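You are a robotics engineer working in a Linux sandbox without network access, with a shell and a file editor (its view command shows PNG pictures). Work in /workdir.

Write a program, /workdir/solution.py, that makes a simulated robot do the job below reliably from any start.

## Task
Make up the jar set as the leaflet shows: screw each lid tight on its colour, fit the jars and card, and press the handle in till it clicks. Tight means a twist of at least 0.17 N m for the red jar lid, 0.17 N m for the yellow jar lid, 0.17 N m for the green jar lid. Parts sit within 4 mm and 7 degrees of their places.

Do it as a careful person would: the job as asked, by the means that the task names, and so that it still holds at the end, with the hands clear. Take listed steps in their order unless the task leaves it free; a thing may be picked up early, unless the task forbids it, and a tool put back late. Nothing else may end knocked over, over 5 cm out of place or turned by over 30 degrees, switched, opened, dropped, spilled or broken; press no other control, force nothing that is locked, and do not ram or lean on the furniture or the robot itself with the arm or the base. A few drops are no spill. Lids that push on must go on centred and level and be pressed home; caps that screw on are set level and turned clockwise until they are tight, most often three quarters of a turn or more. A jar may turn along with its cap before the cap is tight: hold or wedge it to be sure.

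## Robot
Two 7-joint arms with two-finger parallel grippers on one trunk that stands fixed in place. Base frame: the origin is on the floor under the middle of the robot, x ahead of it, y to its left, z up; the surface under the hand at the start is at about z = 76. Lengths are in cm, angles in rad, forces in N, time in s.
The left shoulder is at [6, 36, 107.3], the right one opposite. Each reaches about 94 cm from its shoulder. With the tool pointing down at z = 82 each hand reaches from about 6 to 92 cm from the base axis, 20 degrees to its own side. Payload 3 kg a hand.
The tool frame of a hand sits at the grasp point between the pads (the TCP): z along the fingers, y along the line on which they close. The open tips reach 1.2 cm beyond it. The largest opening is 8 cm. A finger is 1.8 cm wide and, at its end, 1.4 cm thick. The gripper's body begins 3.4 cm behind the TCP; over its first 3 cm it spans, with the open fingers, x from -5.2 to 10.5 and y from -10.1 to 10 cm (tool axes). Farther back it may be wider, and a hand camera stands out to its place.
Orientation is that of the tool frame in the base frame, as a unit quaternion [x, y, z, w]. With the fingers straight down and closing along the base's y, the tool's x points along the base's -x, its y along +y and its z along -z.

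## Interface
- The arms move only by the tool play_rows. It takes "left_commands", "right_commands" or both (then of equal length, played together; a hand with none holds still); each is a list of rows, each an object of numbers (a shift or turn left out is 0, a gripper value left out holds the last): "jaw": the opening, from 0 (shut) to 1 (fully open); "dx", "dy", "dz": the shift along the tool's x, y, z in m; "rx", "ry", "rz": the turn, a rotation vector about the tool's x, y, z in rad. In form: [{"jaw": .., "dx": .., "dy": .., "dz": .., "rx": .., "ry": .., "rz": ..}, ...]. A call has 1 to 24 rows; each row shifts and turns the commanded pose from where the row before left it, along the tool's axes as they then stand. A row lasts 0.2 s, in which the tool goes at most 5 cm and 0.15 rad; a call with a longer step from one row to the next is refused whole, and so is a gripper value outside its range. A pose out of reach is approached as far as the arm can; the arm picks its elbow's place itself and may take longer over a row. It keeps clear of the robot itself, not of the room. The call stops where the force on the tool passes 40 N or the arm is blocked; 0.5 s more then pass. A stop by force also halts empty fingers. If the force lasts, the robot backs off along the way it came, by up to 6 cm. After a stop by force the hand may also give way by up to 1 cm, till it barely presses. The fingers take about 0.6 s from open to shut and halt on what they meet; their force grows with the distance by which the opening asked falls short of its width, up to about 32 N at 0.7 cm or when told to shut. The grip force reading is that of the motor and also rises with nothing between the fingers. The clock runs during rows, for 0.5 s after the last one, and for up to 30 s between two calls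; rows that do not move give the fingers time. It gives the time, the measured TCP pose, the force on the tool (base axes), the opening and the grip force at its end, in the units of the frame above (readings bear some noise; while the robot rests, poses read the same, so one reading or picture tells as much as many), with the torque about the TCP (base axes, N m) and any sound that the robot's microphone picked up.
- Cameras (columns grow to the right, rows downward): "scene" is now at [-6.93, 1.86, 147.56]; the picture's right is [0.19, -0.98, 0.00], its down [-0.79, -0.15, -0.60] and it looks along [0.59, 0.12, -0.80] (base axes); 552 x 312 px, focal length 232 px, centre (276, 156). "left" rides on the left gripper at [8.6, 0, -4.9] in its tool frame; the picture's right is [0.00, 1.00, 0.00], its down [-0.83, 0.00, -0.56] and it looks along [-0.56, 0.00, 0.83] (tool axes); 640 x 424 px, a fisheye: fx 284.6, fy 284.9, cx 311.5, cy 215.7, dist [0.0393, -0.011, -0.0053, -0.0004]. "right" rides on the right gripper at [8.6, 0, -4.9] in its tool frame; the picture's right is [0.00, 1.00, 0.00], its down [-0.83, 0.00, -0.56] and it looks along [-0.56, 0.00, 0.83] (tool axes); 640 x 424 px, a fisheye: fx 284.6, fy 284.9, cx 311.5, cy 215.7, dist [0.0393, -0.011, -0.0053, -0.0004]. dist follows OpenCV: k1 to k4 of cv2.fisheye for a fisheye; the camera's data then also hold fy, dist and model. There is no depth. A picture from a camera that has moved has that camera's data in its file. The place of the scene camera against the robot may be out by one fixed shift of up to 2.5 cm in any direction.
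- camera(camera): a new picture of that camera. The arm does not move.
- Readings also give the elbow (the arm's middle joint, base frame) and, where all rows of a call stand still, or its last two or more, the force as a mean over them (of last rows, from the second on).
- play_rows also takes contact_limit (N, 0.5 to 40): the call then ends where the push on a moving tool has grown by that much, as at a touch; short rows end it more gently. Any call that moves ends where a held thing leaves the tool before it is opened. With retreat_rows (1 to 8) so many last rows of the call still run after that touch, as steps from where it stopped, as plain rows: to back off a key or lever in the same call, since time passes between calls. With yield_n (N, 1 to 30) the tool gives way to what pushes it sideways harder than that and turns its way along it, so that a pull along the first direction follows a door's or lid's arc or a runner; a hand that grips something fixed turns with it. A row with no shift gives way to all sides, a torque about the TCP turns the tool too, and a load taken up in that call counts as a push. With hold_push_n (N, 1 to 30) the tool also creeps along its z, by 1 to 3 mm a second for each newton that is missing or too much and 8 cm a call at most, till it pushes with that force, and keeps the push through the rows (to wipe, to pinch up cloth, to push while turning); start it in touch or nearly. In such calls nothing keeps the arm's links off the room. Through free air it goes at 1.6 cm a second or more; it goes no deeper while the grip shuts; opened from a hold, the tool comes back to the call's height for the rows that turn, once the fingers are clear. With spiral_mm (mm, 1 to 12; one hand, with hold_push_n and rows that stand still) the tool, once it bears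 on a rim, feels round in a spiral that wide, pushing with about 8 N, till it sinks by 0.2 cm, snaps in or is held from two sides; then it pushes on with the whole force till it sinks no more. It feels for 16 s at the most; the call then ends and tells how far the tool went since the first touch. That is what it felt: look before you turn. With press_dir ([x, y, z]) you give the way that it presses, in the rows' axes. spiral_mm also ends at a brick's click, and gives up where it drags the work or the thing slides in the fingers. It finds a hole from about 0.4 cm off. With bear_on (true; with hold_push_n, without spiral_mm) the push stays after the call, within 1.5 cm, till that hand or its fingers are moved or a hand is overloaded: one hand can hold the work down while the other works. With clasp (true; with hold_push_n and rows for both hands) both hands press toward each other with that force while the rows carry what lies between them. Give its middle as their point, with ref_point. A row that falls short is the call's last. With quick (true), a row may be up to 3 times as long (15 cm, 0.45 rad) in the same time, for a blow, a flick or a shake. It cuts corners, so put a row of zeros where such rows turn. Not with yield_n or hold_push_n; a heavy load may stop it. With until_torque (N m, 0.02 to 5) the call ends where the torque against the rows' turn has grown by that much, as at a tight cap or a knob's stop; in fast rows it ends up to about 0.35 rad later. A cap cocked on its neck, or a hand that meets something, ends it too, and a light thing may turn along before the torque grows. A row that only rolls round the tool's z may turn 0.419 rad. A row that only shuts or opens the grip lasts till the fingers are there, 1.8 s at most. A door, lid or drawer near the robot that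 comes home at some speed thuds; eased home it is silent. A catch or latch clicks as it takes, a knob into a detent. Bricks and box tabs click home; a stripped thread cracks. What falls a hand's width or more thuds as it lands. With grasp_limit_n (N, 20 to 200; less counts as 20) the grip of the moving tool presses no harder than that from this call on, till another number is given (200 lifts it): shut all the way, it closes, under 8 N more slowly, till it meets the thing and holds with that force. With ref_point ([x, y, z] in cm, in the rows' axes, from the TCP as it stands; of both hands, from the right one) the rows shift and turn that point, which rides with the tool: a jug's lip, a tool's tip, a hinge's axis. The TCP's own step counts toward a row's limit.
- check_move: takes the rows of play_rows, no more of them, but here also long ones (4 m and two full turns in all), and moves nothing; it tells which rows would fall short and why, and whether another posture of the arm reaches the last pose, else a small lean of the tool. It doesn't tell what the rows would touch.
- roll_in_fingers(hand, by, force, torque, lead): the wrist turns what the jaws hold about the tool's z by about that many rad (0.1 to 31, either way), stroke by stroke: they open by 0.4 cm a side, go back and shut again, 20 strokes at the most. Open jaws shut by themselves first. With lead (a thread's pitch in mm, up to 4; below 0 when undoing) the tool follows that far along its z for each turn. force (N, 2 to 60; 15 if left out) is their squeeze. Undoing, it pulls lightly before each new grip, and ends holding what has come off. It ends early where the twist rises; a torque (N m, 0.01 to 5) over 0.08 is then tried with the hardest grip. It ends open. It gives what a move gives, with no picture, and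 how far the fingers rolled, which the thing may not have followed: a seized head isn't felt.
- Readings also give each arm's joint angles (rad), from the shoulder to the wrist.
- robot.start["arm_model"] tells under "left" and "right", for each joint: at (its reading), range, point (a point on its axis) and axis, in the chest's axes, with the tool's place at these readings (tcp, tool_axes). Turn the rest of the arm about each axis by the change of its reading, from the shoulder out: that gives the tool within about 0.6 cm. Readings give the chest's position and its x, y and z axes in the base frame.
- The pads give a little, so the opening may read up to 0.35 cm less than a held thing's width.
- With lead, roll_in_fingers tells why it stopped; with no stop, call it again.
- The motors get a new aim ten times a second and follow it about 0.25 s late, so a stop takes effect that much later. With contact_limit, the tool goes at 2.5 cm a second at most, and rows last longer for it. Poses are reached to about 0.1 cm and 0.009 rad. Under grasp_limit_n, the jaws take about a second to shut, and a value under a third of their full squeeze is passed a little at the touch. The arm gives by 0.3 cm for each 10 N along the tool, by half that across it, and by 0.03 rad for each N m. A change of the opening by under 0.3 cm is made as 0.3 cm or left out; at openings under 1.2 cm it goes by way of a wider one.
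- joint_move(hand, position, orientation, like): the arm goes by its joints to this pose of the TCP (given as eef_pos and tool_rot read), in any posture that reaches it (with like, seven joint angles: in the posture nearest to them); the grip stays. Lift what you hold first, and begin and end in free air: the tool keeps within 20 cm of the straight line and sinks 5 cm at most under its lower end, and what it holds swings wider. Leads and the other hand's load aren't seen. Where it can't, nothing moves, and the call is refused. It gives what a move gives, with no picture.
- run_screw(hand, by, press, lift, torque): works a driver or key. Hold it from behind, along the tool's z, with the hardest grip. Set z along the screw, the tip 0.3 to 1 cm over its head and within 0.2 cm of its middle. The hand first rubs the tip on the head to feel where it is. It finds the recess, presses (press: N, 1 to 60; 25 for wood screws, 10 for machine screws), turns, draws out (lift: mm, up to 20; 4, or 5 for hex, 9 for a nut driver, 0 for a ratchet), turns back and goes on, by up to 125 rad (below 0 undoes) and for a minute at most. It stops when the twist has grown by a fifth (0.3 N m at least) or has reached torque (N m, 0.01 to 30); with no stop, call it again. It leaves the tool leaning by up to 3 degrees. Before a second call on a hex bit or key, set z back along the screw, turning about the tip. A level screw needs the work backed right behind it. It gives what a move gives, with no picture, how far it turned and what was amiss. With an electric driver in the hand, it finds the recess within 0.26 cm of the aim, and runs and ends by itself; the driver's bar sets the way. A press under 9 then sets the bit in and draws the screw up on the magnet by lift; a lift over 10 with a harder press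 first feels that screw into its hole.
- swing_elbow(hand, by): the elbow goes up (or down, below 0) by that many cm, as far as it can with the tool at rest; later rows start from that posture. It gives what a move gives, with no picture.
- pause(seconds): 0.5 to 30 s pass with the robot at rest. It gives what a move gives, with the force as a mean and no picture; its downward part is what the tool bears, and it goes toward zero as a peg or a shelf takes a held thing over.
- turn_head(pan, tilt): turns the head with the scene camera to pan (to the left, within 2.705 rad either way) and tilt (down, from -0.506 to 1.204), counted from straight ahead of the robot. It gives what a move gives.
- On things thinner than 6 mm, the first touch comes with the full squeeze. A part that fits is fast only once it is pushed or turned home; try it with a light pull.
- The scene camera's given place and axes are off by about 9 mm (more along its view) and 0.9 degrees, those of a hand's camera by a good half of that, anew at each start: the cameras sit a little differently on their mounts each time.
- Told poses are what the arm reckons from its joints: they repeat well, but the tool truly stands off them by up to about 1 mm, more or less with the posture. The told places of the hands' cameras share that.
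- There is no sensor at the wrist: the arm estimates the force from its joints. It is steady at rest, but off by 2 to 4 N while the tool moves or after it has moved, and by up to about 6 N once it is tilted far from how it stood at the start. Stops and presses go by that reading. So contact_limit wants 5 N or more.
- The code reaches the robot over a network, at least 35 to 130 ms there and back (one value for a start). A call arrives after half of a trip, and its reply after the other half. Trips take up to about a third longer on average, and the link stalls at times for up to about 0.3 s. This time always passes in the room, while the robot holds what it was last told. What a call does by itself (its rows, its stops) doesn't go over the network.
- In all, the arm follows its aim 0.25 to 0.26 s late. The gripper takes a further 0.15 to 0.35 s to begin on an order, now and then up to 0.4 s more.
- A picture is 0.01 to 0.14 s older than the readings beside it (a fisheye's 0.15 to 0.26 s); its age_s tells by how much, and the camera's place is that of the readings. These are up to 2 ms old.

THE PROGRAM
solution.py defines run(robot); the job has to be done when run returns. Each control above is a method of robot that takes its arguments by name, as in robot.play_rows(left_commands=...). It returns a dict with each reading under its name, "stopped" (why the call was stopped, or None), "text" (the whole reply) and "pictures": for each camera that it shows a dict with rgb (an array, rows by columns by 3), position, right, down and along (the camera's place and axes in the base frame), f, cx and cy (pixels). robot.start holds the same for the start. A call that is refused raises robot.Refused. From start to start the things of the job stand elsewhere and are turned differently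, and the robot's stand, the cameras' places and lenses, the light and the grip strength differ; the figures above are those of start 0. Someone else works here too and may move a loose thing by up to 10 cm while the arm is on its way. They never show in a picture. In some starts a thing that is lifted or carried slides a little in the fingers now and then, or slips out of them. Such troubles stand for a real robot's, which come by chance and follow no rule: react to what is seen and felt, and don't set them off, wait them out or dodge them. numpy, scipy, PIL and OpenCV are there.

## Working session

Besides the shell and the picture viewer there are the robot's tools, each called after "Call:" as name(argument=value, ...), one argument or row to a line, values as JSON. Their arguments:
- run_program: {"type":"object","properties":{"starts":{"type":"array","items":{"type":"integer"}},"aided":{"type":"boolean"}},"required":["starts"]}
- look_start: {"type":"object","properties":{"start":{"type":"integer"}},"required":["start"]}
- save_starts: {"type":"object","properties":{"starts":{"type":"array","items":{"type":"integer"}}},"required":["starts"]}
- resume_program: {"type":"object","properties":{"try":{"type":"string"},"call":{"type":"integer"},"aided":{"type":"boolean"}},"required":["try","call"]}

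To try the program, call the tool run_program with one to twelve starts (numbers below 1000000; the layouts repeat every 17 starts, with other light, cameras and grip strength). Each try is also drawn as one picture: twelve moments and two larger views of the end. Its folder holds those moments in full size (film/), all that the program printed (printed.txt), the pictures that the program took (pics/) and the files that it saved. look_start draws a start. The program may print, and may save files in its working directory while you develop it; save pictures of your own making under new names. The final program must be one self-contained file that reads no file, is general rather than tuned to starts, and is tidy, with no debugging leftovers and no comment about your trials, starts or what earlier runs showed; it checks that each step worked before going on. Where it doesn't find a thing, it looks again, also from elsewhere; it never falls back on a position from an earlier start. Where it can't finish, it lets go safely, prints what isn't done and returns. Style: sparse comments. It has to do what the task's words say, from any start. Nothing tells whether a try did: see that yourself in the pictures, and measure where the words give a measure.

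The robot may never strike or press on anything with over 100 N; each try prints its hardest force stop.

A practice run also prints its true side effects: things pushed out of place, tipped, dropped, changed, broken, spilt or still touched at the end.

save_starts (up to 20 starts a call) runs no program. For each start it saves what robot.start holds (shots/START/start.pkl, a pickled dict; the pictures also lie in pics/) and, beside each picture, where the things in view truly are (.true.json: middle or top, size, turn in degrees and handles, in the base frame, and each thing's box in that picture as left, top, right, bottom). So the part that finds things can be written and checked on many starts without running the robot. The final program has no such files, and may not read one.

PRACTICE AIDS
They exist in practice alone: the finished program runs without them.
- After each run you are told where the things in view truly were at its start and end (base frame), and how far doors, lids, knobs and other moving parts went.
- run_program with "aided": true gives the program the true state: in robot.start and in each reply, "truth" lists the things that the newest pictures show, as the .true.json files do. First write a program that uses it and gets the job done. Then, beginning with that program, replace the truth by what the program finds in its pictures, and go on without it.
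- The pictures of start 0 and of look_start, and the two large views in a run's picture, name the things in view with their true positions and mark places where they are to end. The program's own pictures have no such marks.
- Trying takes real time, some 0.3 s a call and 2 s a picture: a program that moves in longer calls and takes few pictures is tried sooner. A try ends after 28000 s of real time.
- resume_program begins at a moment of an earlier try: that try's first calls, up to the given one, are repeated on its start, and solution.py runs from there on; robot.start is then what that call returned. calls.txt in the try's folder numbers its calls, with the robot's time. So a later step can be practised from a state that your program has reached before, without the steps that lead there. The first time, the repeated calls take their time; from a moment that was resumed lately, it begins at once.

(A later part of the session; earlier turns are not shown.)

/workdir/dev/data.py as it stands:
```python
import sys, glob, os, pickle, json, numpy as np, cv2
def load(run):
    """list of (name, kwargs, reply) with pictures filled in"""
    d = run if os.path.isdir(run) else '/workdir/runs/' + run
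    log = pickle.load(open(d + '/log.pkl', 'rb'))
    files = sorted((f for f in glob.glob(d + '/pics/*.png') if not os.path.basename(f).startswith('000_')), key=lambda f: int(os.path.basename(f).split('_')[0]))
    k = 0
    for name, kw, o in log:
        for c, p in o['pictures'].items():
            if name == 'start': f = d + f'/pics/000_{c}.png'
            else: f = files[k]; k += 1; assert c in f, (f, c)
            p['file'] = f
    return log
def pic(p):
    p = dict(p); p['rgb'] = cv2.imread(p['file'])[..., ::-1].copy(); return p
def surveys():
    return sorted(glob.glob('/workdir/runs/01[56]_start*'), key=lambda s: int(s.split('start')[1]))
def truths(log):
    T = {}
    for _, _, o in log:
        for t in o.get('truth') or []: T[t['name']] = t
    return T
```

```bash
cd /workdir && ls runs | tail -8; cut -c1-170 runs/022_start5/debug.txt | sed -n 1,200p
```

```text
018_start0
019_start0
020_start12
021_start7
022_start0
022_start1
022_start14
022_start5
[28]    found carrier was (0.04 -0.05 0.06 0.3 0.0)
[28]    found holder was (0.09 -0.15 0.06 0.1 0.0)
[28]    found block was (0.09 -0.08 0.08 0.5 0.0)
[28]    found red jar was (0.02 -0.20 0.02 1.1 0.0)
[28]    found red lid was (0.06 -0.09 0.03 0.0 0.0)
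[28]    found yellow jar was (0.00 0.00 -0.03 1.5 0.0)
[28]    found yellow lid was (0.06 -0.08 0.01 0.0 0.0)
[28]    found green jar was (0.00 -0.00 -0.02 1.0 0.0)
[28]    found green lid was (0.10 -0.11 0.01 0.0 -1.3)
[28]    found card was (0.09 -0.08 0.03 0.5 0.0)
[28]    found handle was (0.09 -0.15 0.01 0.1 0.0)
[32]    way red jar left 1.0 grip 5 twist 118 72
[36]    confirm red jar was (0.02 -0.20 0.02 1.1 0.0) fit (0.07 -0.15 0.02 1.0 0.0) sh 1.00 n 12 lk 0.96
[40]    load red jar was (0.07 -0.15 0.02 1.0 0.0) fit (0.07 -0.14 -0.04 0.9 0.6) sh 1.00 n 12 lk 0.00
[44]    load red jar was (0.03 -0.00 -0.11 1.3 -1.0) fit (0.03 0.03 -0.09 1.3 -0.7) sh 1.00 n 12 lk 0.00
[50]    way red jar left 0.8 grip 0 twist -25 -33
[53]    confirm red jar was (0.03 0.03 -0.03 0.9 0.3) fit (0.05 -0.05 -0.03 0.7 0.3) sh 1.00 n 12 lk 0.84
[57]    load red jar was (-0.05 -0.05 -0.03 0.7 0.3) fit (0.00 -0.06 -0.06 0.8 0.6) sh 1.00 n 12 lk 0.00
[60]    confirm carrier was (0.04 -0.05 0.06 0.3 0.0) fit (-0.00 -0.07 0.06 0.1 0.0) sh 0.86 n 60 lk 0.93
[60]    load red jar was (0.07 0.02 -0.19 1.0 -0.6) fit (0.07 0.03 -0.15 1.0 -0.5) sh 1.00 n 12 lk 0.00
[63]    load red jar was (0.03 -0.09 0.51 0.4 -0.8) fit (0.03 -0.07 -0.14 0.5 -0.4) sh 1.00 n 12 lk 0.00
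[63]    confirm carrier was (-0.00 -0.07 0.06 0.1 0.0) fit (0.12 -0.02 0.06 0.3 0.0) sh 0.92 n 66 lk 0.92
[65]    short -0.21
[71]    confirm carrier was (0.02 -0.02 0.06 0.3 0.0) fit (-0.05 0.06 0.06 -0.0 0.0) sh 0.90 n 55 lk 0.91
[71]    confirm red jar was (-0.09 0.04 0.11 -0.0 0.0) fit (-0.07 0.03 0.11 -0.0 0.0) sh 1.00 n 24 lk 0.90
[72]    way yellow jar left 1.3 grip 0 twist -1 56
[75]    confirm yellow jar was (0.00 0.00 -0.03 1.5 0.0) fit (0.03 -0.01 -0.03 1.5 0.0) sh 1.00 n 12 lk 0.90
[79]    load yellow jar was (0.03 -0.01 -0.03 1.5 0.0) fit (0.09 -0.05 -0.05 1.4 0.5) sh 1.00 n 12 lk 0.00
[82]    confirm carrier was (-0.05 0.06 0.06 -0.0 0.0) fit (-0.06 0.04 0.06 -0.1 0.0) sh 0.83 n 49 lk 0.90
[82]    load yellow jar was (0.10 0.02 -0.05 0.7 0.2) fit (0.10 0.04 -0.06 0.7 0.3) sh 0.92 n 11 lk 0.00
[85]    load yellow jar was (0.06 -0.04 0.11 0.2 0.1) fit (0.13 0.06 -0.14 0.2 0.2) sh 1.00 n 12 lk 0.00
[85]    confirm carrier was (-0.06 0.04 0.06 -0.1 0.0) fit (-0.08 0.06 0.06 -0.0 0.0) sh 1.00 n 7 lk 0.18
[85] yellow jar: the carrier was not where it had been seen
[88]    confirm carrier was (-0.06 0.04 0.06 -0.1 0.0) fit (-0.02 0.04 0.06 -0.2 0.0) sh 0.85 n 51 lk 0.90
[88]    load yellow jar was (0.10 0.01 0.08 0.2 0.2) fit (0.12 -0.02 -0.21 0.2 0.4) sh 1.00 n 12 lk 0.00
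[91]    load yellow jar was (0.16 -0.02 -0.19 -0.3 0.2) fit (0.15 0.01 -0.20 -0.3 0.0) sh 1.00 n 12 lk 0.00
[91]    confirm carrier was (-0.02 0.04 0.06 -0.2 0.0) fit (-0.08 0.03 0.06 -0.1 0.0) sh 1.00 n 6 lk 0.68
[93]    short -0.26
[99]    confirm carrier was (-0.02 0.04 0.06 -0.2 0.0) fit (-0.05 0.06 0.06 0.0 0.0) sh 0.91 n 60 lk 0.71
[99]    confirm yellow jar was (0.03 -0.04 0.11 0.0 0.0) fit (0.01 -0.00 0.11 -0.2 0.0) sh 0.90 n 18 lk 0.79
[100]    way green jar left 1.4 grip 0 twist 89 55
[103]    confirm green jar was (0.00 -0.00 -0.02 1.0 0.0) fit (-0.01 0.04 -0.02 0.8 0.0) sh 1.00 n 12 lk 0.84
[107]    load green jar was (0.09 0.04 -0.02 0.8 0.0) fit (0.11 0.04 -0.09 0.9 0.4) sh 1.00 n 12 lk 0.00
[110]    confirm carrier was (-0.05 0.06 0.06 0.0 0.0) fit (0.02 0.06 0.06 -0.2 0.0) sh 0.93 n 40 lk 0.86
[110]    load green jar was (0.12 0.04 -0.09 1.6 0.2) fit (0.11 0.04 -0.13 1.1 0.2) sh 1.00 n 12 lk 0.00
[113]    load green jar was (0.02 -0.05 -0.11 1.1 -0.9) fit (0.03 -0.03 -0.15 1.1 -0.9) sh 1.00 n 12 lk 0.00
[113]    confirm carrier was (0.02 0.06 0.06 -0.2 0.0) fit (0.02 0.06 0.06 -0.2 0.0) sh 0.00 n 0 lk 0.69
[115]    short -0.18
[121]    confirm carrier was (0.12 0.06 0.06 -0.2 0.0) fit (0.06 0.04 0.06 -0.1 0.0) sh 1.00 n 28 lk 0.83
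[121]    confirm green jar was (0.06 -0.04 0.11 0.9 0.0) fit (0.05 -0.04 0.11 0.3 0.0) sh 0.95 n 20 lk 0.76
[122]    way red lid left 1.1 grip 0 twist 98 102
[125]    confirm red lid was (0.06 -0.09 0.03 0.0 0.0) fit (-0.00 -0.01 0.03 0.0 0.0) sh 0.97 n 28 lk 0.92
[129]    load red lid was (-0.00 -0.01 0.03 0.0 0.0) fit (0.05 0.03 0.05 0.0 0.5) sh 1.00 n 21 lk 0.00
[132]    confirm carrier was (0.06 0.04 0.06 -0.1 0.0) fit (-0.07 0.06 0.06 -0.2 0.0) sh 0.91 n 58 lk 0.86
[132]    load red lid was (0.06 0.05 0.07 0.0 0.4) fit (0.06 0.05 0.03 0.0 0.4) sh 1.00 n 21 lk 0.00
[132]    confirm red jar was (-0.09 -0.05 0.11 -0.2 0.0) fit (-0.03 -0.06 0.11 -0.2 0.0) sh 0.96 n 23 lk 0.79
[135]    load red lid was (0.11 0.05 -0.01 0.0 -0.6) fit (0.08 0.01 0.02 0.0 -0.5) sh 0.95 n 20 lk 0.00
[135]    confirm carrier was (-0.07 0.06 0.06 -0.2 0.0) fit (-0.02 0.05 0.06 -0.1 0.0) sh 0.79 n 68 lk 0.93
[138]    short -0.10
[141]    confirm carrier was (-0.02 0.05 0.06 -0.1 0.0) fit (-0.02 0.03 0.06 0.2 0.0) sh 0.86 n 54 lk 0.64
[141]    screw 89 along -0.3 z 85.79 F 7 T -0.05  [101.0, 174.0, -5.0] [63.5, 18.4, 84.9] 0
[149]    confirm carrier was (-0.02 0.03 0.06 0.2 0.0) fit (-0.00 0.05 0.06 0.1 0.0) sh 0.87 n 55 lk 0.63
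[149]    screw 179 along 0.1 z 85.73 F 9 T -0.15  [12.0, 173.0, -5.0] [63.5, 18.4, 84.8] 0
[157]    confirm carrier was (-0.10 0.05 0.06 0.1 0.0) fit (-0.10 -0.01 0.06 0.2 0.0) sh 0.85 n 53 lk 0.65
[157]    screw 269 along -0.1 z 85.69 F 7 T 0.09  [-77.0, 174.0, -5.0] [63.5, 18.4, 84.7] 0
[164]    confirm carrier was (-0.10 -0.01 0.06 0.2 0.0) fit (-0.10 -0.01 0.06 -0.0 0.0) sh 0.78 n 31 lk 0.87
[164]    screw 299 along 0.2 z 85.65 F 10 T -0.01  [-107.0, 174.0, -5.0] [63.5, 18.4, 84.7] 0
[166]    confirm carrier was (-0.10 0.09 0.06 -0.0 0.0) fit (-0.10 0.12 0.06 0.2 0.0) sh 0.77 n 24 lk 0.61
[166]    screw 329 along -0.0 z 85.61 F 8 T -0.07  [-137.0, 173.0, -5.0] [63.5, 18.4, 84.7] 0
[168]    confirm carrier was (-0.10 0.12 0.06 0.2 0.0) fit (-0.08 0.09 0.06 0.1 0.0) sh 0.89 n 57 lk 0.64
[168]    screw 359 along 0.1 z 85.60 F 7 T 0.00  [-167.0, 173.0, -5.0] [63.5, 18.4, 84.6] 0
[175]    confirm carrier was (-0.08 0.09 0.06 0.1 0.0) fit (-0.09 0.06 0.06 -0.1 0.0) sh 0.78 n 32 lk 0.87
[175]    screw 388 along 0.2 z 85.50 F 10 T 0.00  [163.0, 172.0, -5.0] [63.5, 18.4, 84.6] 0
[177]    confirm carrier was (-0.09 0.06 0.06 -0.1 0.0) fit (-0.10 0.09 0.06 0.0 0.0) sh 0.77 n 24 lk 0.61
[177]    screw 418 along 0.1 z 85.47 F 8 T -0.06  [133.0, 172.0, -5.0] [63.5, 18.4, 84.6] 0
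[179]    confirm carrier was (-0.10 0.09 0.06 0.0 0.0) fit (-0.08 0.11 0.06 0.2 0.0) sh 0.86 n 55 lk 0.68
[179]    screw 447 along -0.1 z 85.45 F 6 T 0.23  [104.0, 169.0, -5.0] [63.5, 18.4, 84.5] 0
[186]    confirm carrier was (-0.08 0.11 0.06 0.2 0.0) fit (-0.04 0.06 0.06 -0.2 0.0) sh 0.78 n 68 lk 0.89
[186]    screw 449 along 0.3 z 85.42 F 1 T 0.00 STOP [103.0, 172.0, -5.0] [63.5, 18.5, 84.5] 0
[188]    confirm carrier was (0.16 0.76 0.06 5.8 0.0) fit (0.14 0.65 0.06 5.6 0.0) sh 0.55 n 23 lk 0.80
[188]    screw 478 along 0.6 z 85.35 F 6 T 0.32  [87.0, 162.0, -11.0] [63.5, 18.4, 84.5] 0
[190]    confirm carrier was (1.94 3.45 0.06 35.6 0.0) fit (2.00 3.32 0.06 36.3 0.0) sh 0.47 n 14 lk 0.25
[190]    screw 507 along 32.9 z 85.34 F 4 T 0.43  [58.0, 133.0, -41.0] [63.6, 18.4, 84.5] 0
[196]    confirm carrier was (0.39 0.47 0.06 3.2 0.0) fit (-0.04 0.10 0.06 0.2 0.0) sh 0.88 n 72 lk 0.89
[196]    confirm red lid was (0.05 0.01 0.11 0.0 0.0) fit (0.02 0.08 0.10 0.0 0.0) sh 0.96 n 23 lk 0.82
[197]    way yellow lid left 1.2 grip 0 twist 9 68
[200]    confirm yellow lid was (0.06 -0.08 0.01 0.0 0.0) fit (0.01 -0.03 0.01 0.0 0.0) sh 1.00 n 29 lk 0.92
[204]    load yellow lid was (0.01 0.07 0.01 0.0 0.0) fit (0.06 -0.05 0.02 0.0 0.7) sh 1.00 n 21 lk 0.00
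[207]    confirm carrier was (-0.04 0.10 0.06 0.2 0.0) fit (-0.08 0.08 0.06 0.4 0.0) sh 0.84 n 57 lk 0.91
[207]    load yellow lid was (0.09 -0.07 0.40 0.0 0.2) fit (0.09 -0.07 0.05 0.0 0.4) sh 1.00 n 21 lk 0.00
[207]    confirm yellow jar was (-0.08 0.01 0.11 -0.8 0.0) fit (-0.52 -0.04 0.11 -1.5 0.0) sh 0.81 n 13 lk 0.51
[210]    load yellow lid was (0.14 -0.04 0.10 0.0 -0.9) fit (0.10 -0.03 0.04 0.0 -1.0) sh 0.95 n 20 lk 0.00
[210]    confirm carrier was (-0.08 0.08 0.06 0.4 0.0) fit (-0.01 0.04 0.06 0.3 0.0) sh 0.83 n 52 lk 0.91
[213]    short 0.65
[214]    load yellow lid was (0.08 0.02 0.01 0.0 -1.0) fit (0.08 0.02 0.01 0.0 -0.8) sh 0.95 n 20 lk 0.00
[215] yellow lid: it did not sit down on the neck
[218]    confirm carrier was (-0.01 0.04 0.06 0.3 0.0) fit (-0.08 0.08 0.06 0.4 0.0) sh 0.83 n 53 lk 0.91
[218]    load yellow lid was (0.03 -0.02 -0.03 0.0 -0.7) fit (0.05 -0.00 -0.02 0.0 -0.8) sh 1.00 n 21 lk 0.00
[218]    confirm yellow jar was (-0.51 -0.04 0.11 -1.5 0.0) fit (-0.51 -0.05 0.11 -1.5 0.0) sh 0.87 n 13 lk 0.55
[221]    load yellow lid was (0.02 -0.05 0.01 0.0 -0.6) fit (0.03 -0.02 0.02 0.0 -0.6) sh 0.95 n 20 lk 0.00
[221]    confirm carrier was (-0.08 0.08 0.06 0.4 0.0) fit (0.00 0.05 0.06 0.4 0.0) sh 0.81 n 50 lk 0.91
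[224]    short 0.68
[225]    load yellow lid was (0.10 0.02 0.04 0.0 -0.9) fit (0.10 0.02 0.04 0.0 -0.9) sh 1.00 n 21 lk 0.00
[226] yellow lid: it did not sit down on the neck
[229]    load yellow lid was (0.02 -0.02 -0.06 0.0 -0.6) fit (0.02 0.06 0.07 0.0 1.3) sh 1.00 n 21 lk 0.00
[235]    way yellow lid left 1.0 grip 0 twist 67 69
[238]    confirm yellow lid was (-0.07 0.06 0.14 0.0 0.4) fit (-0.06 -0.01 0.14 0.0 0.4) sh 1.00 n 29 lk 0.92
[242]    load yellow lid was (-0.06 -0.01 0.14 0.0 0.4) fit (0.05 0.02 -0.01 0.0 1.0) sh 1.00 n 22 lk 0.00
[245]    confirm carrier was (0.00 0.05 0.06 0.4 0.0) fit (0.00 0.08 0.06 0.5 0.0) sh 0.95 n 39 lk 0.70
[245]    load yellow lid was (0.11 -0.01 0.10 0.0 -0.9) fit (0.08 0.00 0.04 0.0 -1.0) sh 1.00 n 21 lk 0.00
[245]    confirm yellow jar was (-0.43 -0.05 0.11 -1.5 0.0) fit (0.05 0.01 0.11 0.1 0.0) sh 0.88 n 15 lk 0.79
[248]    load yellow lid was (0.08 -0.02 0.03 0.0 -0.7) fit (0.09 -0.02 0.02 0.0 -1.0) sh 1.00 n 21 lk 0.00
[248]    confirm carrier was (0.00 0.08 0.06 0.5 0.0) fit (-0.02 0.04 0.06 0.3 0.0) sh 0.83 n 55 lk 0.91
[251]    short -0.10
[254]    confirm carrier was (-0.02 0.04 0.06 0.3 0.0) fit (-0.07 0.10 0.06 0.6 0.0) sh 0.95 n 41 lk 0.73
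[254]    screw 90 along -0.3 z 86.03 F 5 T 0.09  [-86.0, 47.0, -41.0] [68.5, 14.1, 84.9] 0
[262]    confirm carrier was (0.03 0.10 0.06 0.6 0.0) fit (-0.01 0.10 0.06 0.4 0.0) sh 0.95 n 38 lk 0.72
[262]    screw 179 along 0.2 z 85.77 F 6 T 0.10  [-174.0, 48.0, -41.0] [68.5, 14.2, 84.8] 0
[270]    confirm carrier was (-0.11 0.10 0.06 0.4 0.0) fit (-0.11 0.14 0.06 0.3 0.0) sh 0.98 n 41 lk 0.73
[270]    screw 269 along 0.1 z 85.67 F 7 T -0.04  [96.0, 47.0, -41.0] [68.5, 14.2, 84.7] 0
[277]    confirm carrier was (-0.11 0.14 0.06 0.3 0.0) fit (-0.03 0.03 0.06 0.3 0.0) sh 0.83 n 19 lk 0.81
[277]    screw 299 along 0.1 z 85.60 F 9 T 0.04  [67.0, 47.0, -41.0] [68.5, 14.3, 84.7] 0
[279]    confirm carrier was (-0.03 0.03 0.06 0.3 0.0) fit (-0.03 0.03 0.06 0.3 0.0) sh 0.00 n 0 lk 0.36
[279]    screw 328 along 0.1 z 85.58 F 5 T -0.07  [37.0, 47.0, -41.0] [68.5, 14.3, 84.7] 0
[281]    confirm carrier was (-0.03 -0.07 0.06 0.3 0.0) fit (-0.10 0.02 0.06 0.2 0.0) sh 0.93 n 39 lk 0.73
[281]    screw 358 along 0.1 z 85.52 F 5 T 0.03  [8.0, 47.0, -41.0] [68.5, 14.2, 84.6] 0
[288]    confirm carrier was (0.00 0.02 0.06 0.2 0.0) fit (0.04 -0.01 0.06 0.1 0.0) sh 0.87 n 20 lk 0.81
[288]    screw 387 along 0.1 z 85.46 F 7 T 0.04  [-21.0, 47.0, -41.0] [68.5, 14.3, 84.6] 0
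[290]    confirm carrier was (0.04 -0.01 0.06 0.1 0.0) fit (0.04 -0.01 0.06 0.1 0.0) sh 0.00 n 0 lk 0.36
[290]    screw 417 along 0.1 z 85.44 F 5 T -0.03  [-51.0, 46.0, -41.0] [68.5, 14.3, 84.6] 0
[292]    confirm carrier was (0.04 -0.01 0.06 0.1 0.0) fit (-0.01 0.10 0.06 0.3 0.0) sh 0.95 n 39 lk 0.73
[292]    screw 446 along -0.1 z 85.41 F 7 T 0.31  [-80.0, 43.0, -41.0] [68.5, 14.2, 84.5] 0
[299]    confirm carrier was (-0.01 -0.00 0.06 0.3 0.0) fit (-0.01 0.00 0.06 -0.1 0.0) sh 0.75 n 47 lk 0.92
[299]    screw 449 along 0.4 z 85.38 F 1 T 0.07 STOP [-82.0, 46.0, -41.0] [68.4, 14.3, 84.5] 0
[301]    confirm carrier was (0.09 -0.10 0.06 12.9 0.0) fit (0.07 -0.15 0.06 13.1 0.0) sh 0.76 n 16 lk 0.29
[301]    screw 477 along 13.1 z 85.35 F 5 T 0.52  [-106.0, 30.0, -54.0] [68.4, 14.3, 84.5] 0
[307]    confirm carrier was (0.08 -0.11 0.06 0.2 0.0) fit (0.01 0.01 0.06 0.0 0.0) sh 0.81 n 57 lk 0.92
[307]    confirm yellow lid was (0.01 0.07 0.11 0.0 0.0) fit (-0.02 0.01 0.12 0.0 0.0) sh 1.00 n 24 lk 0.84
[308]    way green lid left 1.2 grip 0 twist 61 58
[311]    confirm green lid was (0.10 -0.11 0.01 0.0 -1.3) fit (0.03 -0.00 0.01 0.0 -1.3) sh 0.97 n 28 lk 0.92
[315]    load green lid was (-0.07 -0.00 0.01 0.0 -1.3) fit (0.02 -0.01 0.00 0.0 0.2) sh 0.95 n 20 lk 0.00
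[318]    confirm carrier was (0.01 0.01 0.06 0.0 0.0) fit (0.01 -0.03 0.06 0.1 0.0) sh 0.88 n 45 lk 0.85
[318]    load green lid was (0.06 -0.01 0.04 0.0 -0.8) fit (0.07 -0.03 0.03 0.0 -0.9) sh 0.95 n 20 lk 0.00
[318]    confirm green jar was (-0.11 0.02 0.11 -0.5 0.0) fit (-0.54 0.11 0.11 -3.9 0.0) sh 0.71 n 10 lk 0.53
[321]    load green lid was (0.11 -0.03 -0.03 0.0 -0.9) fit (0.06 -0.03 -0.03 0.0 -0.8) sh 1.00 n 21 lk 0.00
[321]    confirm carrier was (0.01 -0.03 0.06 0.1 0.0) fit (0.03 -0.05 0.06 0.2 0.0) sh 0.81 n 39 lk 0.87
[324]    short 0.71
[325]    load green lid was (0.03 -0.00 0.07 0.0 -0.7) fit (0.02 -0.00 0.07 0.0 -0.5) sh 1.00 n 21 lk 0.00
[326] green lid: it did not sit down on the neck
[329]    confirm carrier was (0.03 -0.05 0.06 0.2 0.0) fit (0.04 -0.03 0.06 -0.0 0.0) sh 0.88 n 42 lk 0.81
[329]    load green lid was (0.00 0.02 0.01 0.0 -0.8) fit (0.03 0.00 -0.02 0.0 -0.9) sh 0.95 n 20 lk 0.00
[329]    confirm green jar was (-0.52 0.11 0.11 -4.0 0.0) fit (-0.51 0.08 0.11 -3.8 0.0) sh 0.83 n 10 lk 0.52
[332]    load green lid was (0.05 0.00 -0.03 0.0 -0.9) fit (0.02 0.01 -0.01 0.0 -0.9) sh 1.00 n 21 lk 0.00
[332]    confirm carrier was (0.04 -0.03 0.06 -0.0 0.0) fit (0.04 -0.06 0.06 0.1 0.0) sh 0.79 n 38 lk 0.87
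[335]    short 0.68
[336]    load green lid was (-0.02 0.01 0.03 0.0 -0.9) fit (-0.02 0.01 0.05 0.0 -0.8) sh 1.00 n 21 lk 0.00
[337] green lid: it did not sit down on the neck
[340]    load green lid was (-0.05 -0.04 -0.01 0.0 -0.7) fit (-0.04 -0.02 -0.01 0.0 -0.6) sh 1.00 n 21 lk 0.00
[346]    way green lid left 1.2 grip 0 twist 63 58
[349]    confirm green lid was (0.00 -0.10 0.06 0.0 0.3) fit (-0.02 -0.09 0.06 0.0 0.3) sh 1.00 n 28 lk 0.92
[353]    load green lid was (-0.02 0.01 0.06 0.0 0.3) fit (-0.01 -0.00 0.06 0.0 0.4) sh 1.00 n 21 lk 0.00
[356]    confirm carrier was (0.04 -0.06 0.06 0.1 0.0) fit (-0.00 -0.05 0.06 0.0 0.0) sh 0.87 n 41 lk 0.86
[356]    load green lid was (0.06 -0.03 0.02 0.0 0.0) fit (0.04 -0.00 0.06 0.0 0.7) sh 0.95 n 20 lk 0.00
[356]    confirm green jar was (-0.55 0.06 0.11 -3.8 0.0) fit (-0.55 0.07 0.11 -1.4 0.0) sh 0.73 n 11 lk 0.53
[359]    load green lid was (-0.03 0.00 0.01 0.0 -0.9) fit (-0.03 0.00 -0.01 0.0 -0.2) sh 0.95 n 20 lk 0.00
[359]    confirm carrier was (-0.00 -0.05 0.06 0.0 0.0) fit (0.03 -0.07 0.06 0.1 0.0) sh 0.78 n 35 lk 0.86
[362]    short 0.66
[363]    load green lid was (0.00 -0.00 0.01 0.0 -1.7) fit (0.02 -0.00 0.01 0.0 -0.1) sh 1.00 n 21 lk 0.00
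[364] green lid: it did not sit down on the neck
[367]    confirm carrier was (0.03 -0.07 0.06 0.1 0.0) fit (0.04 -0.05 0.06 0.0 0.0) sh 0.88 n 42 lk 0.82
[367]    load green lid was (0.07 0.00 0.09 0.0 0.3) fit (0.07 -0.00 0.09 0.0 0.3) sh 0.95 n 20 lk 0.00
[367]    confirm green jar was (-0.51 0.07 0.11 -1.4 0.0) fit (-0.48 0.05 0.11 -1.3 0.0) sh 0.79 n 11 lk 0.56
[370]    load green lid was (0.04 0.04 0.09 0.0 0.1) fit (0.06 0.01 0.07 0.0 0.2) sh 0.95 n 20 lk 0.00
[370]    confirm carrier was (0.04 -0.05 0.06 0.0 0.0) fit (0.02 -0.06 0.06 0.2 0.0) sh 0.83 n 39 lk 0.87
[373]    short 0.66
[374]    load green lid was (0.04 0.01 0.01 0.0 0.1) fit (0.06 0.00 -0.00 0.0 0.6) sh 1.00 n 21 lk 0.00
[375] green lid: it did not sit down on the neck
[378]    load green lid was (0.04 -0.04 0.02 0.0 -0.7) fit (0.03 -0.01 0.05 0.0 -0.7) sh 1.00 n 21 lk 0.00
[384]    way green lid left 1.2 grip 0 twist 63 58
[387]    confirm green lid was (0.03 -0.00 0.02 0.0 0.1) fit (0.04 -0.01 0.02 0.0 0.1) sh 1.00 n 29 lk 0.92
[391]    load green lid was (0.04 -0.01 0.02 0.0 0.1) fit (0.07 0.00 0.06 0.0 0.4) sh 1.00 n 21 lk 0.00
[394]    confirm carrier was (0.02 -0.06 0.06 0.2 0.0) fit (0.00 -0.07 0.06 0.1 0.0) sh 0.88 n 42 lk 0.87
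[394]    load green lid was (0.07 -0.02 0.10 0.0 0.2) fit (0.06 -0.01 0.13 0.0 0.5) sh 1.00 n 21 lk 0.00
[394]    confirm green jar was (-0.51 0.04 0.11 -1.3 0.0) fit (-0.51 0.02 0.11 -1.3 0.0) sh 0.81 n 13 lk 0.54
[397]    load green lid was (-0.01 -0.00 0.05 0.0 0.1) fit (-0.00 -0.00 0.07 0.0 0.6) sh 1.00 n 21 lk 0.00
[397]    confirm carrier was (0.00 -0.07 0.06 0.1 0.0) fit (0.04 -0.04 0.06 0.1 0.0) sh 0.83 n 39 lk 0.87
[400]    short 0.67
[401]    load green lid was (0.04 0.04 0.03 0.0 0.1) fit (0.06 0.03 0.01 0.0 0.2) sh 1.00 n 21 lk 0.00
[402] green lid: it did not sit down on the neck
[402] Not done: the green lid and what follows it.
[405]    load green lid was (-0.03 -0.06 -0.06 0.0 -0.8) fit (-0.00 -0.05 -0.04 0.0 -0.7) sh 1.00 n 21 lk 0.00
```

```bash
cd /workdir && for s in 0 14 1; do echo == $s; grep -n -B7 -E 'short 0\.[3-9]|short [1-9]' runs/022_start$s/debug.txt | grep -E 'lid|jar|short|card' | cut -d- -f2- | cut -c1-130 | head -50; done
```

```text
== 0
[117]    confirm red lid was (0.03 -0.00 0.02 0.0 0.0) fit (0.00 0.02 0.02 0.0 0.0) sh 0.97 n 29 lk 0.92
[121]    load red lid was (0.00 0.02 0.02 0.0 0.0) fit (-0.02 0.09 0.06 0.0 0.7) sh 1.00 n 22 lk 0.00
[124]    load red lid was (0.01 0.16 0.07 0.0 -0.6) fit (0.03 0.05 0.16 0.0 0.0) sh 1.00 n 22 lk 0.00
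[124]    confirm red jar was (0.05 -0.09 0.11 -0.2 0.0) fit (0.06 -0.04 0.11 -0.2 0.0) sh 0.80 n 16 lk 0.68
[127]    load red lid was (0.00 -0.09 0.20 0.0 0.2) fit (-0.04 0.02 0.11 0.0 1.1) sh 1.00 n 22 lk 0.00
54:[130]    short 0.61
[366]    way card left 0.6 grip 0 twist -3 -46
[372]    confirm card was (0.04 -0.02 0.09 -0.0 0.0) fit (0.05 -0.04 0.09 -0.1 0.0) sh 0.71 n 42 lk 0.59
[376]    load card was (0.05 -0.04 0.09 -0.1 0.0) fit (0.03 0.10 -0.09 -0.3 0.3) sh 0.63 n 12 lk 0.00
[379]    load card was (0.05 0.02 -0.13 -0.2 -0.1) fit (0.04 0.12 0.24 -0.1 -0.2) sh 0.95 n 20 lk 0.00
[382]    load card was (0.03 0.15 0.64 -0.2 0.2) fit (0.13 0.16 0.20 -0.2 0.1) sh 0.71 n 15 lk 0.00
159:[384]    short 1.46
[385] card: it did not go into its slot
[388]    load card was (0.17 0.17 0.20 0.2 0.1) fit (0.17 0.22 0.37 0.2 0.1) sh 0.90 n 19 lk 0.00
[391]    load card was (0.18 0.17 0.37 -0.2 0.0) fit (0.24 0.18 -0.02 -0.2 0.0) sh 0.73 n 16 lk 0.00
165:[393]    short 1.19
== 14
[154]    confirm red lid was (0.02 0.01 0.09 0.0 0.0) fit (0.01 0.01 0.09 0.0 0.0) sh 0.97 n 29 lk 0.91
[158]    load red lid was (0.01 0.01 0.09 0.0 0.0) fit (0.03 0.04 0.16 0.0 1.2) sh 1.00 n 22 lk 0.00
[161]    load red lid was (0.09 0.10 0.20 0.0 -0.6) fit (0.09 -0.01 0.14 0.0 -0.3) sh 1.00 n 22 lk 0.00
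[161]    confirm red jar was (0.06 0.11 0.05 -0.5 0.0) fit (0.04 0.05 0.05 -0.3 0.0) sh 0.63 n 12 lk 0.57
[164]    load red lid was (0.03 0.01 0.12 0.0 -0.7) fit (0.01 0.04 0.15 0.0 -0.6) sh 0.95 n 21 lk 0.00
63:[167]    short 0.70
[253]    confirm yellow lid was (0.01 -0.00 0.05 0.0 0.0) fit (0.06 0.01 0.05 0.0 0.0) sh 1.00 n 30 lk 0.90
[257]    load yellow lid was (-0.04 0.01 0.05 0.0 0.0) fit (-0.03 -0.11 0.02 0.0 1.0) sh 1.00 n 22 lk 0.00
[260]    load yellow lid was (-0.06 0.09 0.02 0.0 -0.9) fit (-0.10 -0.02 -0.03 0.0 -0.7) sh 1.00 n 22 lk 0.00
[260]    confirm yellow jar was (-1.76 -1.38 0.15 0.0 0.0) fit (-1.70 -1.27 0.15 0.0 0.0) sh 0.47 n 9 lk 0.23
[263]    load yellow lid was (0.03 -0.12 -0.04 0.0 -0.7) fit (0.06 0.02 0.11 0.0 1.0) sh 1.00 n 22 lk 0.00
109:[266]    short 1.02
[267]    load yellow lid was (0.02 0.06 0.12 0.0 -0.9) fit (0.03 0.12 0.16 0.0 -0.8) sh 1.00 n 22 lk 0.00
[268] yellow lid: it did not sit down on the neck
[271]    load yellow lid was (0.08 0.06 0.17 0.0 -0.8) fit (0.01 0.00 0.09 0.0 1.2) sh 1.00 n 22 lk 0.00
[271]    confirm yellow jar was (-1.64 -1.22 0.15 0.0 0.0) fit (-1.73 -1.30 0.15 -0.2 0.0) sh 0.60 n 12 lk 0.26
[274]    load yellow lid was (0.00 -0.00 0.06 0.0 -0.7) fit (0.02 0.05 0.13 0.0 1.1) sh 1.00 n 22 lk 0.00
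117:[277]    short 1.04
[291]    confirm yellow lid was (0.03 0.03 0.09 0.0 0.2) fit (0.02 0.03 0.09 0.0 0.2) sh 1.00 n 30 lk 0.89
[295]    load yellow lid was (0.02 0.03 0.09 0.0 0.2) fit (0.02 -0.02 0.03 0.0 1.1) sh 1.00 n 22 lk 0.00
[298]    load yellow lid was (0.00 -0.02 0.01 0.0 -1.0) fit (0.04 0.01 0.05 0.0 -0.9) sh 1.00 n 22 lk 0.00
[298]    confirm yellow jar was (-1.60 -1.19 0.15 -0.2 0.0) fit (-1.74 -1.30 0.15 -0.2 0.0) sh 0.60 n 12 lk 0.26
[301]    load yellow lid was (0.09 -0.02 0.09 0.0 -0.9) fit (0.11 0.09 0.22 0.0 1.1) sh 1.00 n 22 lk 0.00
129:[304]    short 1.09
[305]    load yellow lid was (0.05 0.14 0.19 0.0 -0.7) fit (0.05 0.17 0.21 0.0 -0.8) sh 1.00 n 22 lk 0.00
[306] yellow lid: it did not sit down on the neck
[309]    load yellow lid was (0.10 0.09 0.18 0.0 -0.9) fit (0.03 0.01 0.09 0.0 0.7) sh 1.00 n 22 lk 0.00
[309]    confirm yellow jar was (-1.63 -1.20 0.15 -0.1 0.0) fit (-1.76 -1.33 0.15 -0.1 0.0) sh 0.60 n 12 lk 0.24
[312]    load yellow lid was (0.04 -0.01 0.12 0.0 -0.9) fit (0.05 0.11 0.20 0.0 1.0) sh 1.00 n 22 lk 0.00
137:[315]    short 1.10
[329]    confirm yellow lid was (0.05 0.04 0.13 0.0 0.1) fit (0.03 0.02 0.13 0.0 0.1) sh 1.00 n 30 lk 0.89
[333]    load yellow lid was (0.03 0.02 0.13 0.0 0.1) fit (0.06 -0.05 0.07 0.0 0.9) sh 0.95 n 21 lk 0.00
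[336]    load yellow lid was (0.02 -0.06 0.02 0.0 -0.9) fit (0.06 -0.03 0.06 0.0 -0.8) sh 1.00 n 22 lk 0.00
[336]    confirm yellow jar was (-1.76 -1.34 0.15 -0.2 0.0) fit (-1.78 -1.41 0.15 -0.3 0.0) sh 0.55 n 11 lk 0.25
[339]    load yellow lid was (0.05 -0.04 0.12 0.0 -0.9) fit (0.06 0.08 0.25 0.0 1.2) sh 1.00 n 22 lk 0.00
149:[342]    short 0.78
== 1
```

```bash
cd /workdir && for s in 0 14 1; do echo == $s; grep -E 'screw' runs/022_start$s/debug.txt | awk '$3>350' | cut -c1-130; done; grep screw runs/022_start0/debug.txt | head -12
```

```text
== 0
[235]    screw 358 along -0.1 z 85.42 F 7 T -0.07  [105.0, 87.0, -90.0] [54.6, 8.2, 84.6] 0
[242]    screw 365 along 0.3 z 85.53 F 2 T -0.13 STOP [98.0, 91.0, -90.0] [54.6, 8.3, 84.6] 0
[244]    screw 395 along 0.3 z 85.49 F 11 T -0.06  [68.0, 91.0, -90.0] [54.6, 8.2, 84.6] 0
[246]    screw 425 along 0.0 z 85.46 F 9 T -0.06  [38.0, 90.0, -90.0] [54.6, 8.3, 84.6] 0
[248]    screw 447 along 0.0 z 85.44 F 10 T 0.17  [15.0, 84.0, -90.0] [54.6, 8.2, 84.5] 0
[255]    screw 449 along 0.6 z 85.48 F 3 T -0.07 STOP [15.0, 86.0, -91.0] [54.6, 8.3, 84.5] 0
[257]    screw 478 along 23.2 z 85.26 F 7 T 0.43  [1.0, 79.0, -96.0] [54.8, 8.3, 84.5] 0
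[322]    screw 359 along -0.1 z 85.51 F 5 T 0.00  [179.0, 169.0, -96.0] [54.1, 1.9, 84.6] 0
[329]    screw 388 along 0.2 z 85.43 F 9 T 0.03  [149.0, 171.0, -96.0] [54.2, 2.0, 84.6] 0
[331]    screw 418 along 0.2 z 85.39 F 8 T 0.05  [119.0, 171.0, -96.0] [54.2, 2.0, 84.6] 0
[333]    screw 447 along -0.1 z 85.37 F 6 T 0.24  [90.0, 169.0, -96.0] [54.2, 2.0, 84.5] 0
[340]    screw 450 along 0.5 z 85.48 F 0 T 0.10 STOP [87.0, 172.0, -96.0] [54.2, 2.0, 84.5] 0
[342]    screw 479 along 1.5 z 85.36 F 8 T 0.50  [70.0, 157.0, -107.0] [54.2, 2.0, 84.5] 0
[344]    screw 508 along 32.5 z 85.36 F 8 T 0.63  [43.0, 130.0, -134.0] [54.2, 2.1, 84.5] 0
== 14
[208]    screw 354 along 0.0 z 85.47 F 11 T 0.02  [65.0, 177.0, 89.0] [53.3, 24.3, 84.6] 0
[210]    screw 359 along 0.0 z 85.46 F 10 T 0.29  [60.0, 177.0, 89.0] [53.3, 24.3, 84.6] 0
[217]    screw 389 along 0.0 z 85.52 F 11 T -0.03  [30.0, 175.0, 89.0] [53.3, 24.3, 84.6] 0
[219]    screw 419 along 0.1 z 85.48 F 12 T 0.07  [0.0, 175.0, 89.0] [53.3, 24.3, 84.6] 0
[221]    screw 448 along -0.0 z 85.45 F 10 T 0.16  [-30.0, 173.0, 89.0] [53.3, 24.3, 84.5] 0
[228]    screw 459 along 0.3 z 85.39 F 0 T 0.05 STOP [-36.0, 174.0, 89.0] [53.3, 24.3, 84.5] 0
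[230]    screw 487 along 0.3 z 85.36 F 11 T 0.75  [-60.0, 149.0, 66.0] [53.5, 24.6, 84.5] 0
[232]    screw 516 along 4.2 z 85.35 F 10 T 0.61  [-89.0, 121.0, 38.0] [53.6, 24.6, 84.5] 0
== 1
[144]    screw 360 along -0.1 z 85.59 F 7 T 0.17  [-145.0, 87.0, -178.0] [74.1, 21.2, 84.6] 0
[151]    screw 390 along -0.1 z 85.53 F 9 T -0.01  [-174.0, 88.0, -178.0] [74.2, 21.2, 84.6] 0
[153]    screw 420 along -0.1 z 85.50 F 9 T 0.09  [156.0, 88.0, -178.0] [74.2, 21.2, 84.6] 0
[155]    screw 449 along 0.1 z 85.44 F 8 T 0.32  [126.0, 86.0, -178.0] [74.2, 21.2, 84.5] 0
[162]    screw 455 along -0.2 z 85.48 F 2 T 0.09 STOP [121.0, 88.0, -178.0] [74.1, 21.2, 84.5] 0
[164]    screw 484 along -0.2 z 85.44 F 8 T 0.50  [92.0, 61.0, 157.0] [74.1, 21.1, 84.5] 0
[166]    screw 514 along 6.0 z 85.44 F 9 T 0.56  [63.0, 32.0, 128.0] [74.1, 21.2, 84.5] 0
[229]    screw 359 along -0.0 z 85.62 F 8 T 0.03  [-142.0, 125.0, 128.0] [70.1, 26.3, 84.7] 1
[236]    screw 389 along 0.3 z 85.58 F 10 T 0.04  [-172.0, 125.0, 128.0] [70.2, 26.2, 84.6] 1
[238]    screw 419 along -0.3 z 85.52 F 9 T 0.14  [158.0, 125.0, 128.0] [70.1, 26.2, 84.6] 0
[240]    screw 449 along -0.1 z 85.48 F 9 T 0.23  [129.0, 123.0, 128.0] [70.1, 26.2, 84.5] 0
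[247]    screw 452 along 0.8 z 85.38 F 2 T 0.08 STOP [126.0, 125.0, 128.0] [70.1, 26.3, 84.6] 0
[249]    screw 458 along 2.3 z 85.36 F 1 T 0.11 STOP [120.0, 123.0, 126.0] [70.1, 26.3, 84.5] 0
[251]    screw 461 along 6.1 z 85.38 F 1 T 0.10 STOP [117.0, 120.0, 122.0] [70.1, 26.4, 84.5] 0
[304]    screw 359 along 0.1 z 85.49 F 7 T 0.09  [-38.0, -61.0, 122.0] [66.6, 31.8, 84.6] 0
[311]    screw 389 along 0.1 z 85.48 F 10 T 0.06  [-67.0, -61.0, 122.0] [66.6, 31.7, 84.6] 1
[313]    screw 419 along 0.3 z 85.44 F 10 T 0.05  [-97.0, -62.0, 122.0] [66.6, 31.7, 84.6] 1
[315]    screw 448 along -0.0 z 85.40 F 8 T 0.34  [-126.0, -62.0, 122.0] [66.5, 31.7, 84.6] 1
[322]    screw 451 along 0.3 z 85.42 F 1 T 0.03 STOP [-128.0, -61.0, 122.0] [66.6, 31.7, 84.5] 0
[324]    screw 480 along 19.4 z 85.36 F 10 T 0.49  [-155.0, -82.0, 103.0] [66.7, 31.6, 84.5] 0
[144]    screw 90 along 0.4 z 85.72 F 6 T -0.07  [-2.0, 178.0, -90.0] [54.4, 14.7, 84.9] 0
[152]    screw 180 along 0.0 z 85.77 F 7 T 0.05  [-91.0, 176.0, -90.0] [54.4, 14.7, 84.8] 0
[160]    screw 270 along 0.3 z 85.65 F 5 T -0.04  [179.0, 176.0, -90.0] [54.5, 14.8, 84.7] 0
[167]    screw 300 along 0.0 z 85.55 F 7 T -0.02  [149.0, 176.0, -90.0] [54.5, 14.8, 84.7] 0
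[169]    screw 330 along 32.3 z 85.50 F 7 T 0.09  [119.0, 176.0, -90.0] [54.5, 14.8, 84.7] 0
[207]    screw 90 along -0.3 z 85.83 F 8 T 0.00  [12.0, 89.0, -90.0] [54.5, 8.2, 84.9] 0
[215]    screw 179 along 0.2 z 85.59 F 6 T -0.07  [-78.0, 86.0, -90.0] [54.5, 8.1, 84.8] 0
[222]    screw 229 along 0.0 z 85.62 F 3 T -0.26 STOP [-126.0, 87.0, -90.0] [54.5, 8.2, 84.8] 0
[224]    screw 269 along 0.0 z 85.57 F 8 T -0.01  [-167.0, 87.0, -90.0] [54.6, 8.2, 84.7] 0
[231]    screw 299 along -0.2 z 85.45 F 8 T -0.01  [164.0, 87.0, -90.0] [54.6, 8.2, 84.7] 0
[233]    screw 328 along -0.2 z 85.45 F 10 T -0.02  [134.0, 87.0, -90.0] [54.6, 8.2, 84.7] 0
[235]    screw 358 along -0.1 z 85.42 F 7 T -0.07  [105.0, 87.0, -90.0] [54.6, 8.2, 84.6] 0
```

```bash
cd /workdir && python dev/calls.py 022_start0 126 143 | cut -c1-200; sed -n 50,66p runs/022_start0/debug.txt | cut -c1-140; python dev/calls.py 022_start14 163 180 | cut -c1-200;  sed -n 60,74p runs/022_start14/debug.txt | cut -c1-140; cat dev/calls.py; grep -l roll_in dev/*.py
```

```text
126 pause {'seconds': 0.5}
127 camera {'camera': 'right'}
128 right 1 {} t 199.5 [54.46, 14.64, 87.08] F [-0.8, 0.5, 0.5] w 4.95 
129 pause {'seconds': 0.5}
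130 right 6 {'contact_limit': 6} t 202.0 [54.43, 14.72, 86.5] F [-0.7, 0.5, 0.6] w 4.95 stopped in row 4 (right hand): the force on the tool changed by as much as was asked; the 
131 camera {'camera': 'right'}
132 right 1 {} t 203.0 [54.46, 14.59, 87.36] F [0.0, -0.4, 0.2] w 4.95 
133 right 9 {} t 205.3 [45.35, 14.61, 94.54] F [-0.4, 0.3, -0.3] w 4.95 
134 pause {'seconds': 0.5}
135 camera {'camera': 'right'}
136 right 9 {} t 209.1 [54.34, 14.64, 87.57] F [0.0, 0.5, 0.3] w 4.95 
137 pause {'seconds': 0.5}
138 camera {'camera': 'right'}
139 right 1 {} t 211.1 [54.33, 14.74, 87.1] F [-0.1, -0.2, 0.9] w 4.95 
140 pause {'seconds': 0.5}
141 right 6 {'contact_limit': 6} t 214.0 [54.39, 14.68, 85.84] F [0.1, 0.6, 0.7] w 4.95 stopped in row 6 (right hand): the force on the tool changed by as much as was asked; the 
142 right 24 {'until_torque': 0.3} t 220.2 [54.39, 14.76, 85.74] F [-1.0, -1.0, 6.4] w 4.95 
143 right 3 {'until_torque': 0.3} t 221.4 [54.41, 14.75, 85.72] F [0.0, -0.4, 6.5] w 4.95 
[124]    load red lid was (0.01 0.16 0.07 0.0 -0.6) fit (0.03 0.05 0.16 0.0 0.0) sh 1.00 n 22 lk 0.00
[124]    confirm red jar was (0.05 -0.09 0.11 -0.2 0.0) fit (0.06 -0.04 0.11 -0.2 0.0) sh 0.80 n 16 lk 0.68
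[127]    load red lid was (0.00 -0.09 0.20 0.0 0.2) fit (-0.04 0.02 0.11 0.0 1.1) sh 1.00 n 22 lk 0.00
[127]    confirm carrier was (0.11 0.01 0.06 0.1 0.0) fit (0.14 0.05 0.06 -0.0 0.0) sh 0.86 n 25 lk 0.67
[130]    short 0.61
[131]    load red lid was (0.00 0.04 0.07 0.0 -0.9) fit (-0.00 0.05 0.05 0.0 -0.9) sh 1.00 n 22 lk 0.00
[132] red lid: it did not sit down on the neck
[135]    confirm carrier was (0.14 0.05 0.06 -0.0 0.0) fit (0.13 0.01 0.06 -0.0 0.0) sh 0.86 n 44 lk 0.88
[135]    load red lid was (0.05 0.06 0.09 0.0 -0.8) fit (0.06 0.00 0.16 0.0 0.5) sh 1.00 n 22 lk 0.00
[135]    confirm red jar was (0.10 -0.04 0.11 0.7 0.0) fit (0.10 -0.03 0.11 0.7 0.0) sh 0.80 n 16 lk 0.69
[138]    load red lid was (0.03 0.05 0.20 0.0 -0.9) fit (0.01 0.07 0.14 0.0 0.7) sh 1.00 n 22 lk 0.00
[138]    confirm carrier was (0.13 0.01 0.06 -0.0 0.0) fit (0.10 0.06 0.06 0.0 0.0) sh 0.81 n 21 lk 0.67
[141]    short -0.05
[144]    confirm carrier was (0.00 0.06 0.06 0.0 0.0) fit (0.02 0.07 0.06 -0.4 0.0) sh 0.84 n 37 lk 0.86
[144]    screw 90 along 0.4 z 85.72 F 6 T -0.07  [-2.0, 178.0, -90.0] [54.4, 14.7, 84.9] 0
[152]    confirm carrier was (0.02 0.07 0.06 -0.4 0.0) fit (0.05 0.10 0.06 -0.4 0.0) sh 0.80 n 35 lk 0.86
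[152]    screw 180 along 0.0 z 85.77 F 7 T 0.05  [-91.0, 176.0, -90.0] [54.4, 14.7, 84.8] 0
163 pause {'seconds': 0.5}
164 camera {'camera': 'left'}
165 left 1 {} t 269.1 [53.19, 24.29, 87.03] F [-1.5, -0.7, -0.5] w 4.94 
166 pause {'seconds': 0.5}
167 left 6 {'contact_limit': 6} t 271.7 [53.19, 24.25, 86.6] F [-0.9, 3.1, 1.9] w 4.94 stopped in row 4 (left hand): the force on the tool changed by as much as was asked; the c
168 camera {'camera': 'left'}
169 left 1 {} t 272.7 [53.03, 24.34, 87.4] F [-2.6, 0.2, -1.6] w 4.94 
170 left 9 {} t 275.2 [44.1, 24.78, 94.64] F [0.3, -1.7, -0.4] w 4.94 
171 pause {'seconds': 0.5}
172 camera {'camera': 'left'}
173 left 9 {} t 279.1 [53.06, 24.52, 87.55] F [-0.5, 1.3, 0.4] w 4.94 
174 pause {'seconds': 0.5}
175 camera {'camera': 'left'}
176 left 1 {} t 281.2 [53.1, 24.41, 87.18] F [-0.6, 0.0, 0.0] w 4.94 
177 pause {'seconds': 0.5}
178 left 7 {'contact_limit': 6} t 284.4 [53.11, 24.4, 85.95] F [-0.9, 0.1, 0.4] w 4.93 stopped in row 7 (left hand): the force on the tool changed by as much as was asked; the c
179 left 24 {'until_torque': 0.3} t 289.8 [53.16, 24.42, 85.82] F [-1.2, 1.6, 7.7] w 4.93 
180 left 3 {'until_torque': 0.3} t 291.1 [53.17, 24.4, 85.81] F [-0.9, -0.6, 8.2] w 4.93 
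[161]    confirm red jar was (0.06 0.11 0.05 -0.5 0.0) fit (0.04 0.05 0.05 -0.3 0.0) sh 0.63 n 12 lk 0.57
[164]    load red lid was (0.03 0.01 0.12 0.0 -0.7) fit (0.01 0.04 0.15 0.0 -0.6) sh 0.95 n 21 lk 0.00
[164]    confirm carrier was (0.00 0.05 0.00 -0.5 0.0) fit (0.00 -0.10 0.00 -0.6 0.0) sh 0.91 n 29 lk 0.68
[167]    short 0.70
[168]    load red lid was (0.08 -0.04 0.10 0.0 -4.8) fit (0.11 -0.07 0.06 0.0 -0.3) sh 1.00 n 22 lk 0.00
[169] red lid: it did not sit down on the neck
[172]    confirm carrier was (0.00 -0.10 0.00 -0.6 0.0) fit (0.04 0.07 0.00 -0.7 0.0) sh 0.93 n 28 lk 0.76
[172]    load red lid was (0.09 -0.01 0.11 0.0 0.3) fit (0.08 0.05 0.13 0.0 0.5) sh 1.00 n 22 lk 0.00
[172]    confirm red jar was (0.05 0.07 0.05 -0.5 0.0) fit (0.07 0.10 0.05 -0.6 0.0) sh 0.68 n 13 lk 0.62
[175]    load red lid was (-0.00 -0.02 0.15 0.0 0.1) fit (0.01 -0.06 0.07 0.0 0.3) sh 1.00 n 22 lk 0.00
[175]    confirm carrier was (0.04 0.07 0.00 -0.7 0.0) fit (0.04 -0.07 0.00 -0.8 0.0) sh 1.00 n 29 lk 0.70
[178]    short 0.03
[181]    confirm carrier was (0.04 -0.07 0.00 -0.8 0.0) fit (-0.04 -0.09 0.00 -0.4 0.0) sh 0.89 n 33 lk 0.87
[181]    screw 90 along -0.3 z 85.81 F 8 T 0.29  [-31.0, 177.0, 89.0] [53.1, 24.4, 84.9] 0
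[189]    confirm carrier was (-0.04 0.01 0.00 -0.4 0.0) fit (0.01 0.01 0.00 -0.5 0.0) sh 0.88 n 45 lk 0.87
import sys; sys.path.insert(0,'/workdir/dev')
from data import *
log=load(glob.glob('/workdir/runs/'+sys.argv[1]+'*')[0])
for i in range(int(sys.argv[2]),min(int(sys.argv[3])+1,len(log))):
    n,kw,o=log[i]; h=[k for k in kw if k.endswith('commands')]; h=h[0].split('_')[0] if h else ''
    if n=='play_rows': print(i,h,len(kw[h+'_commands']),{k:v for k,v in kw.items() if 'comm' not in k},'t',o['time_s'],o[h+'_eef_pos'],'F',o[h+'_contact_force'],'w',o[h+'_grip_width'],(o['stopped'] or '')[:90],*[l for l in o['text'].split('\n') if l.startswith('heard')])
    elif n=='check_move': print(i,n,o['text'][:300])
    else: print(i,n,kw)
```

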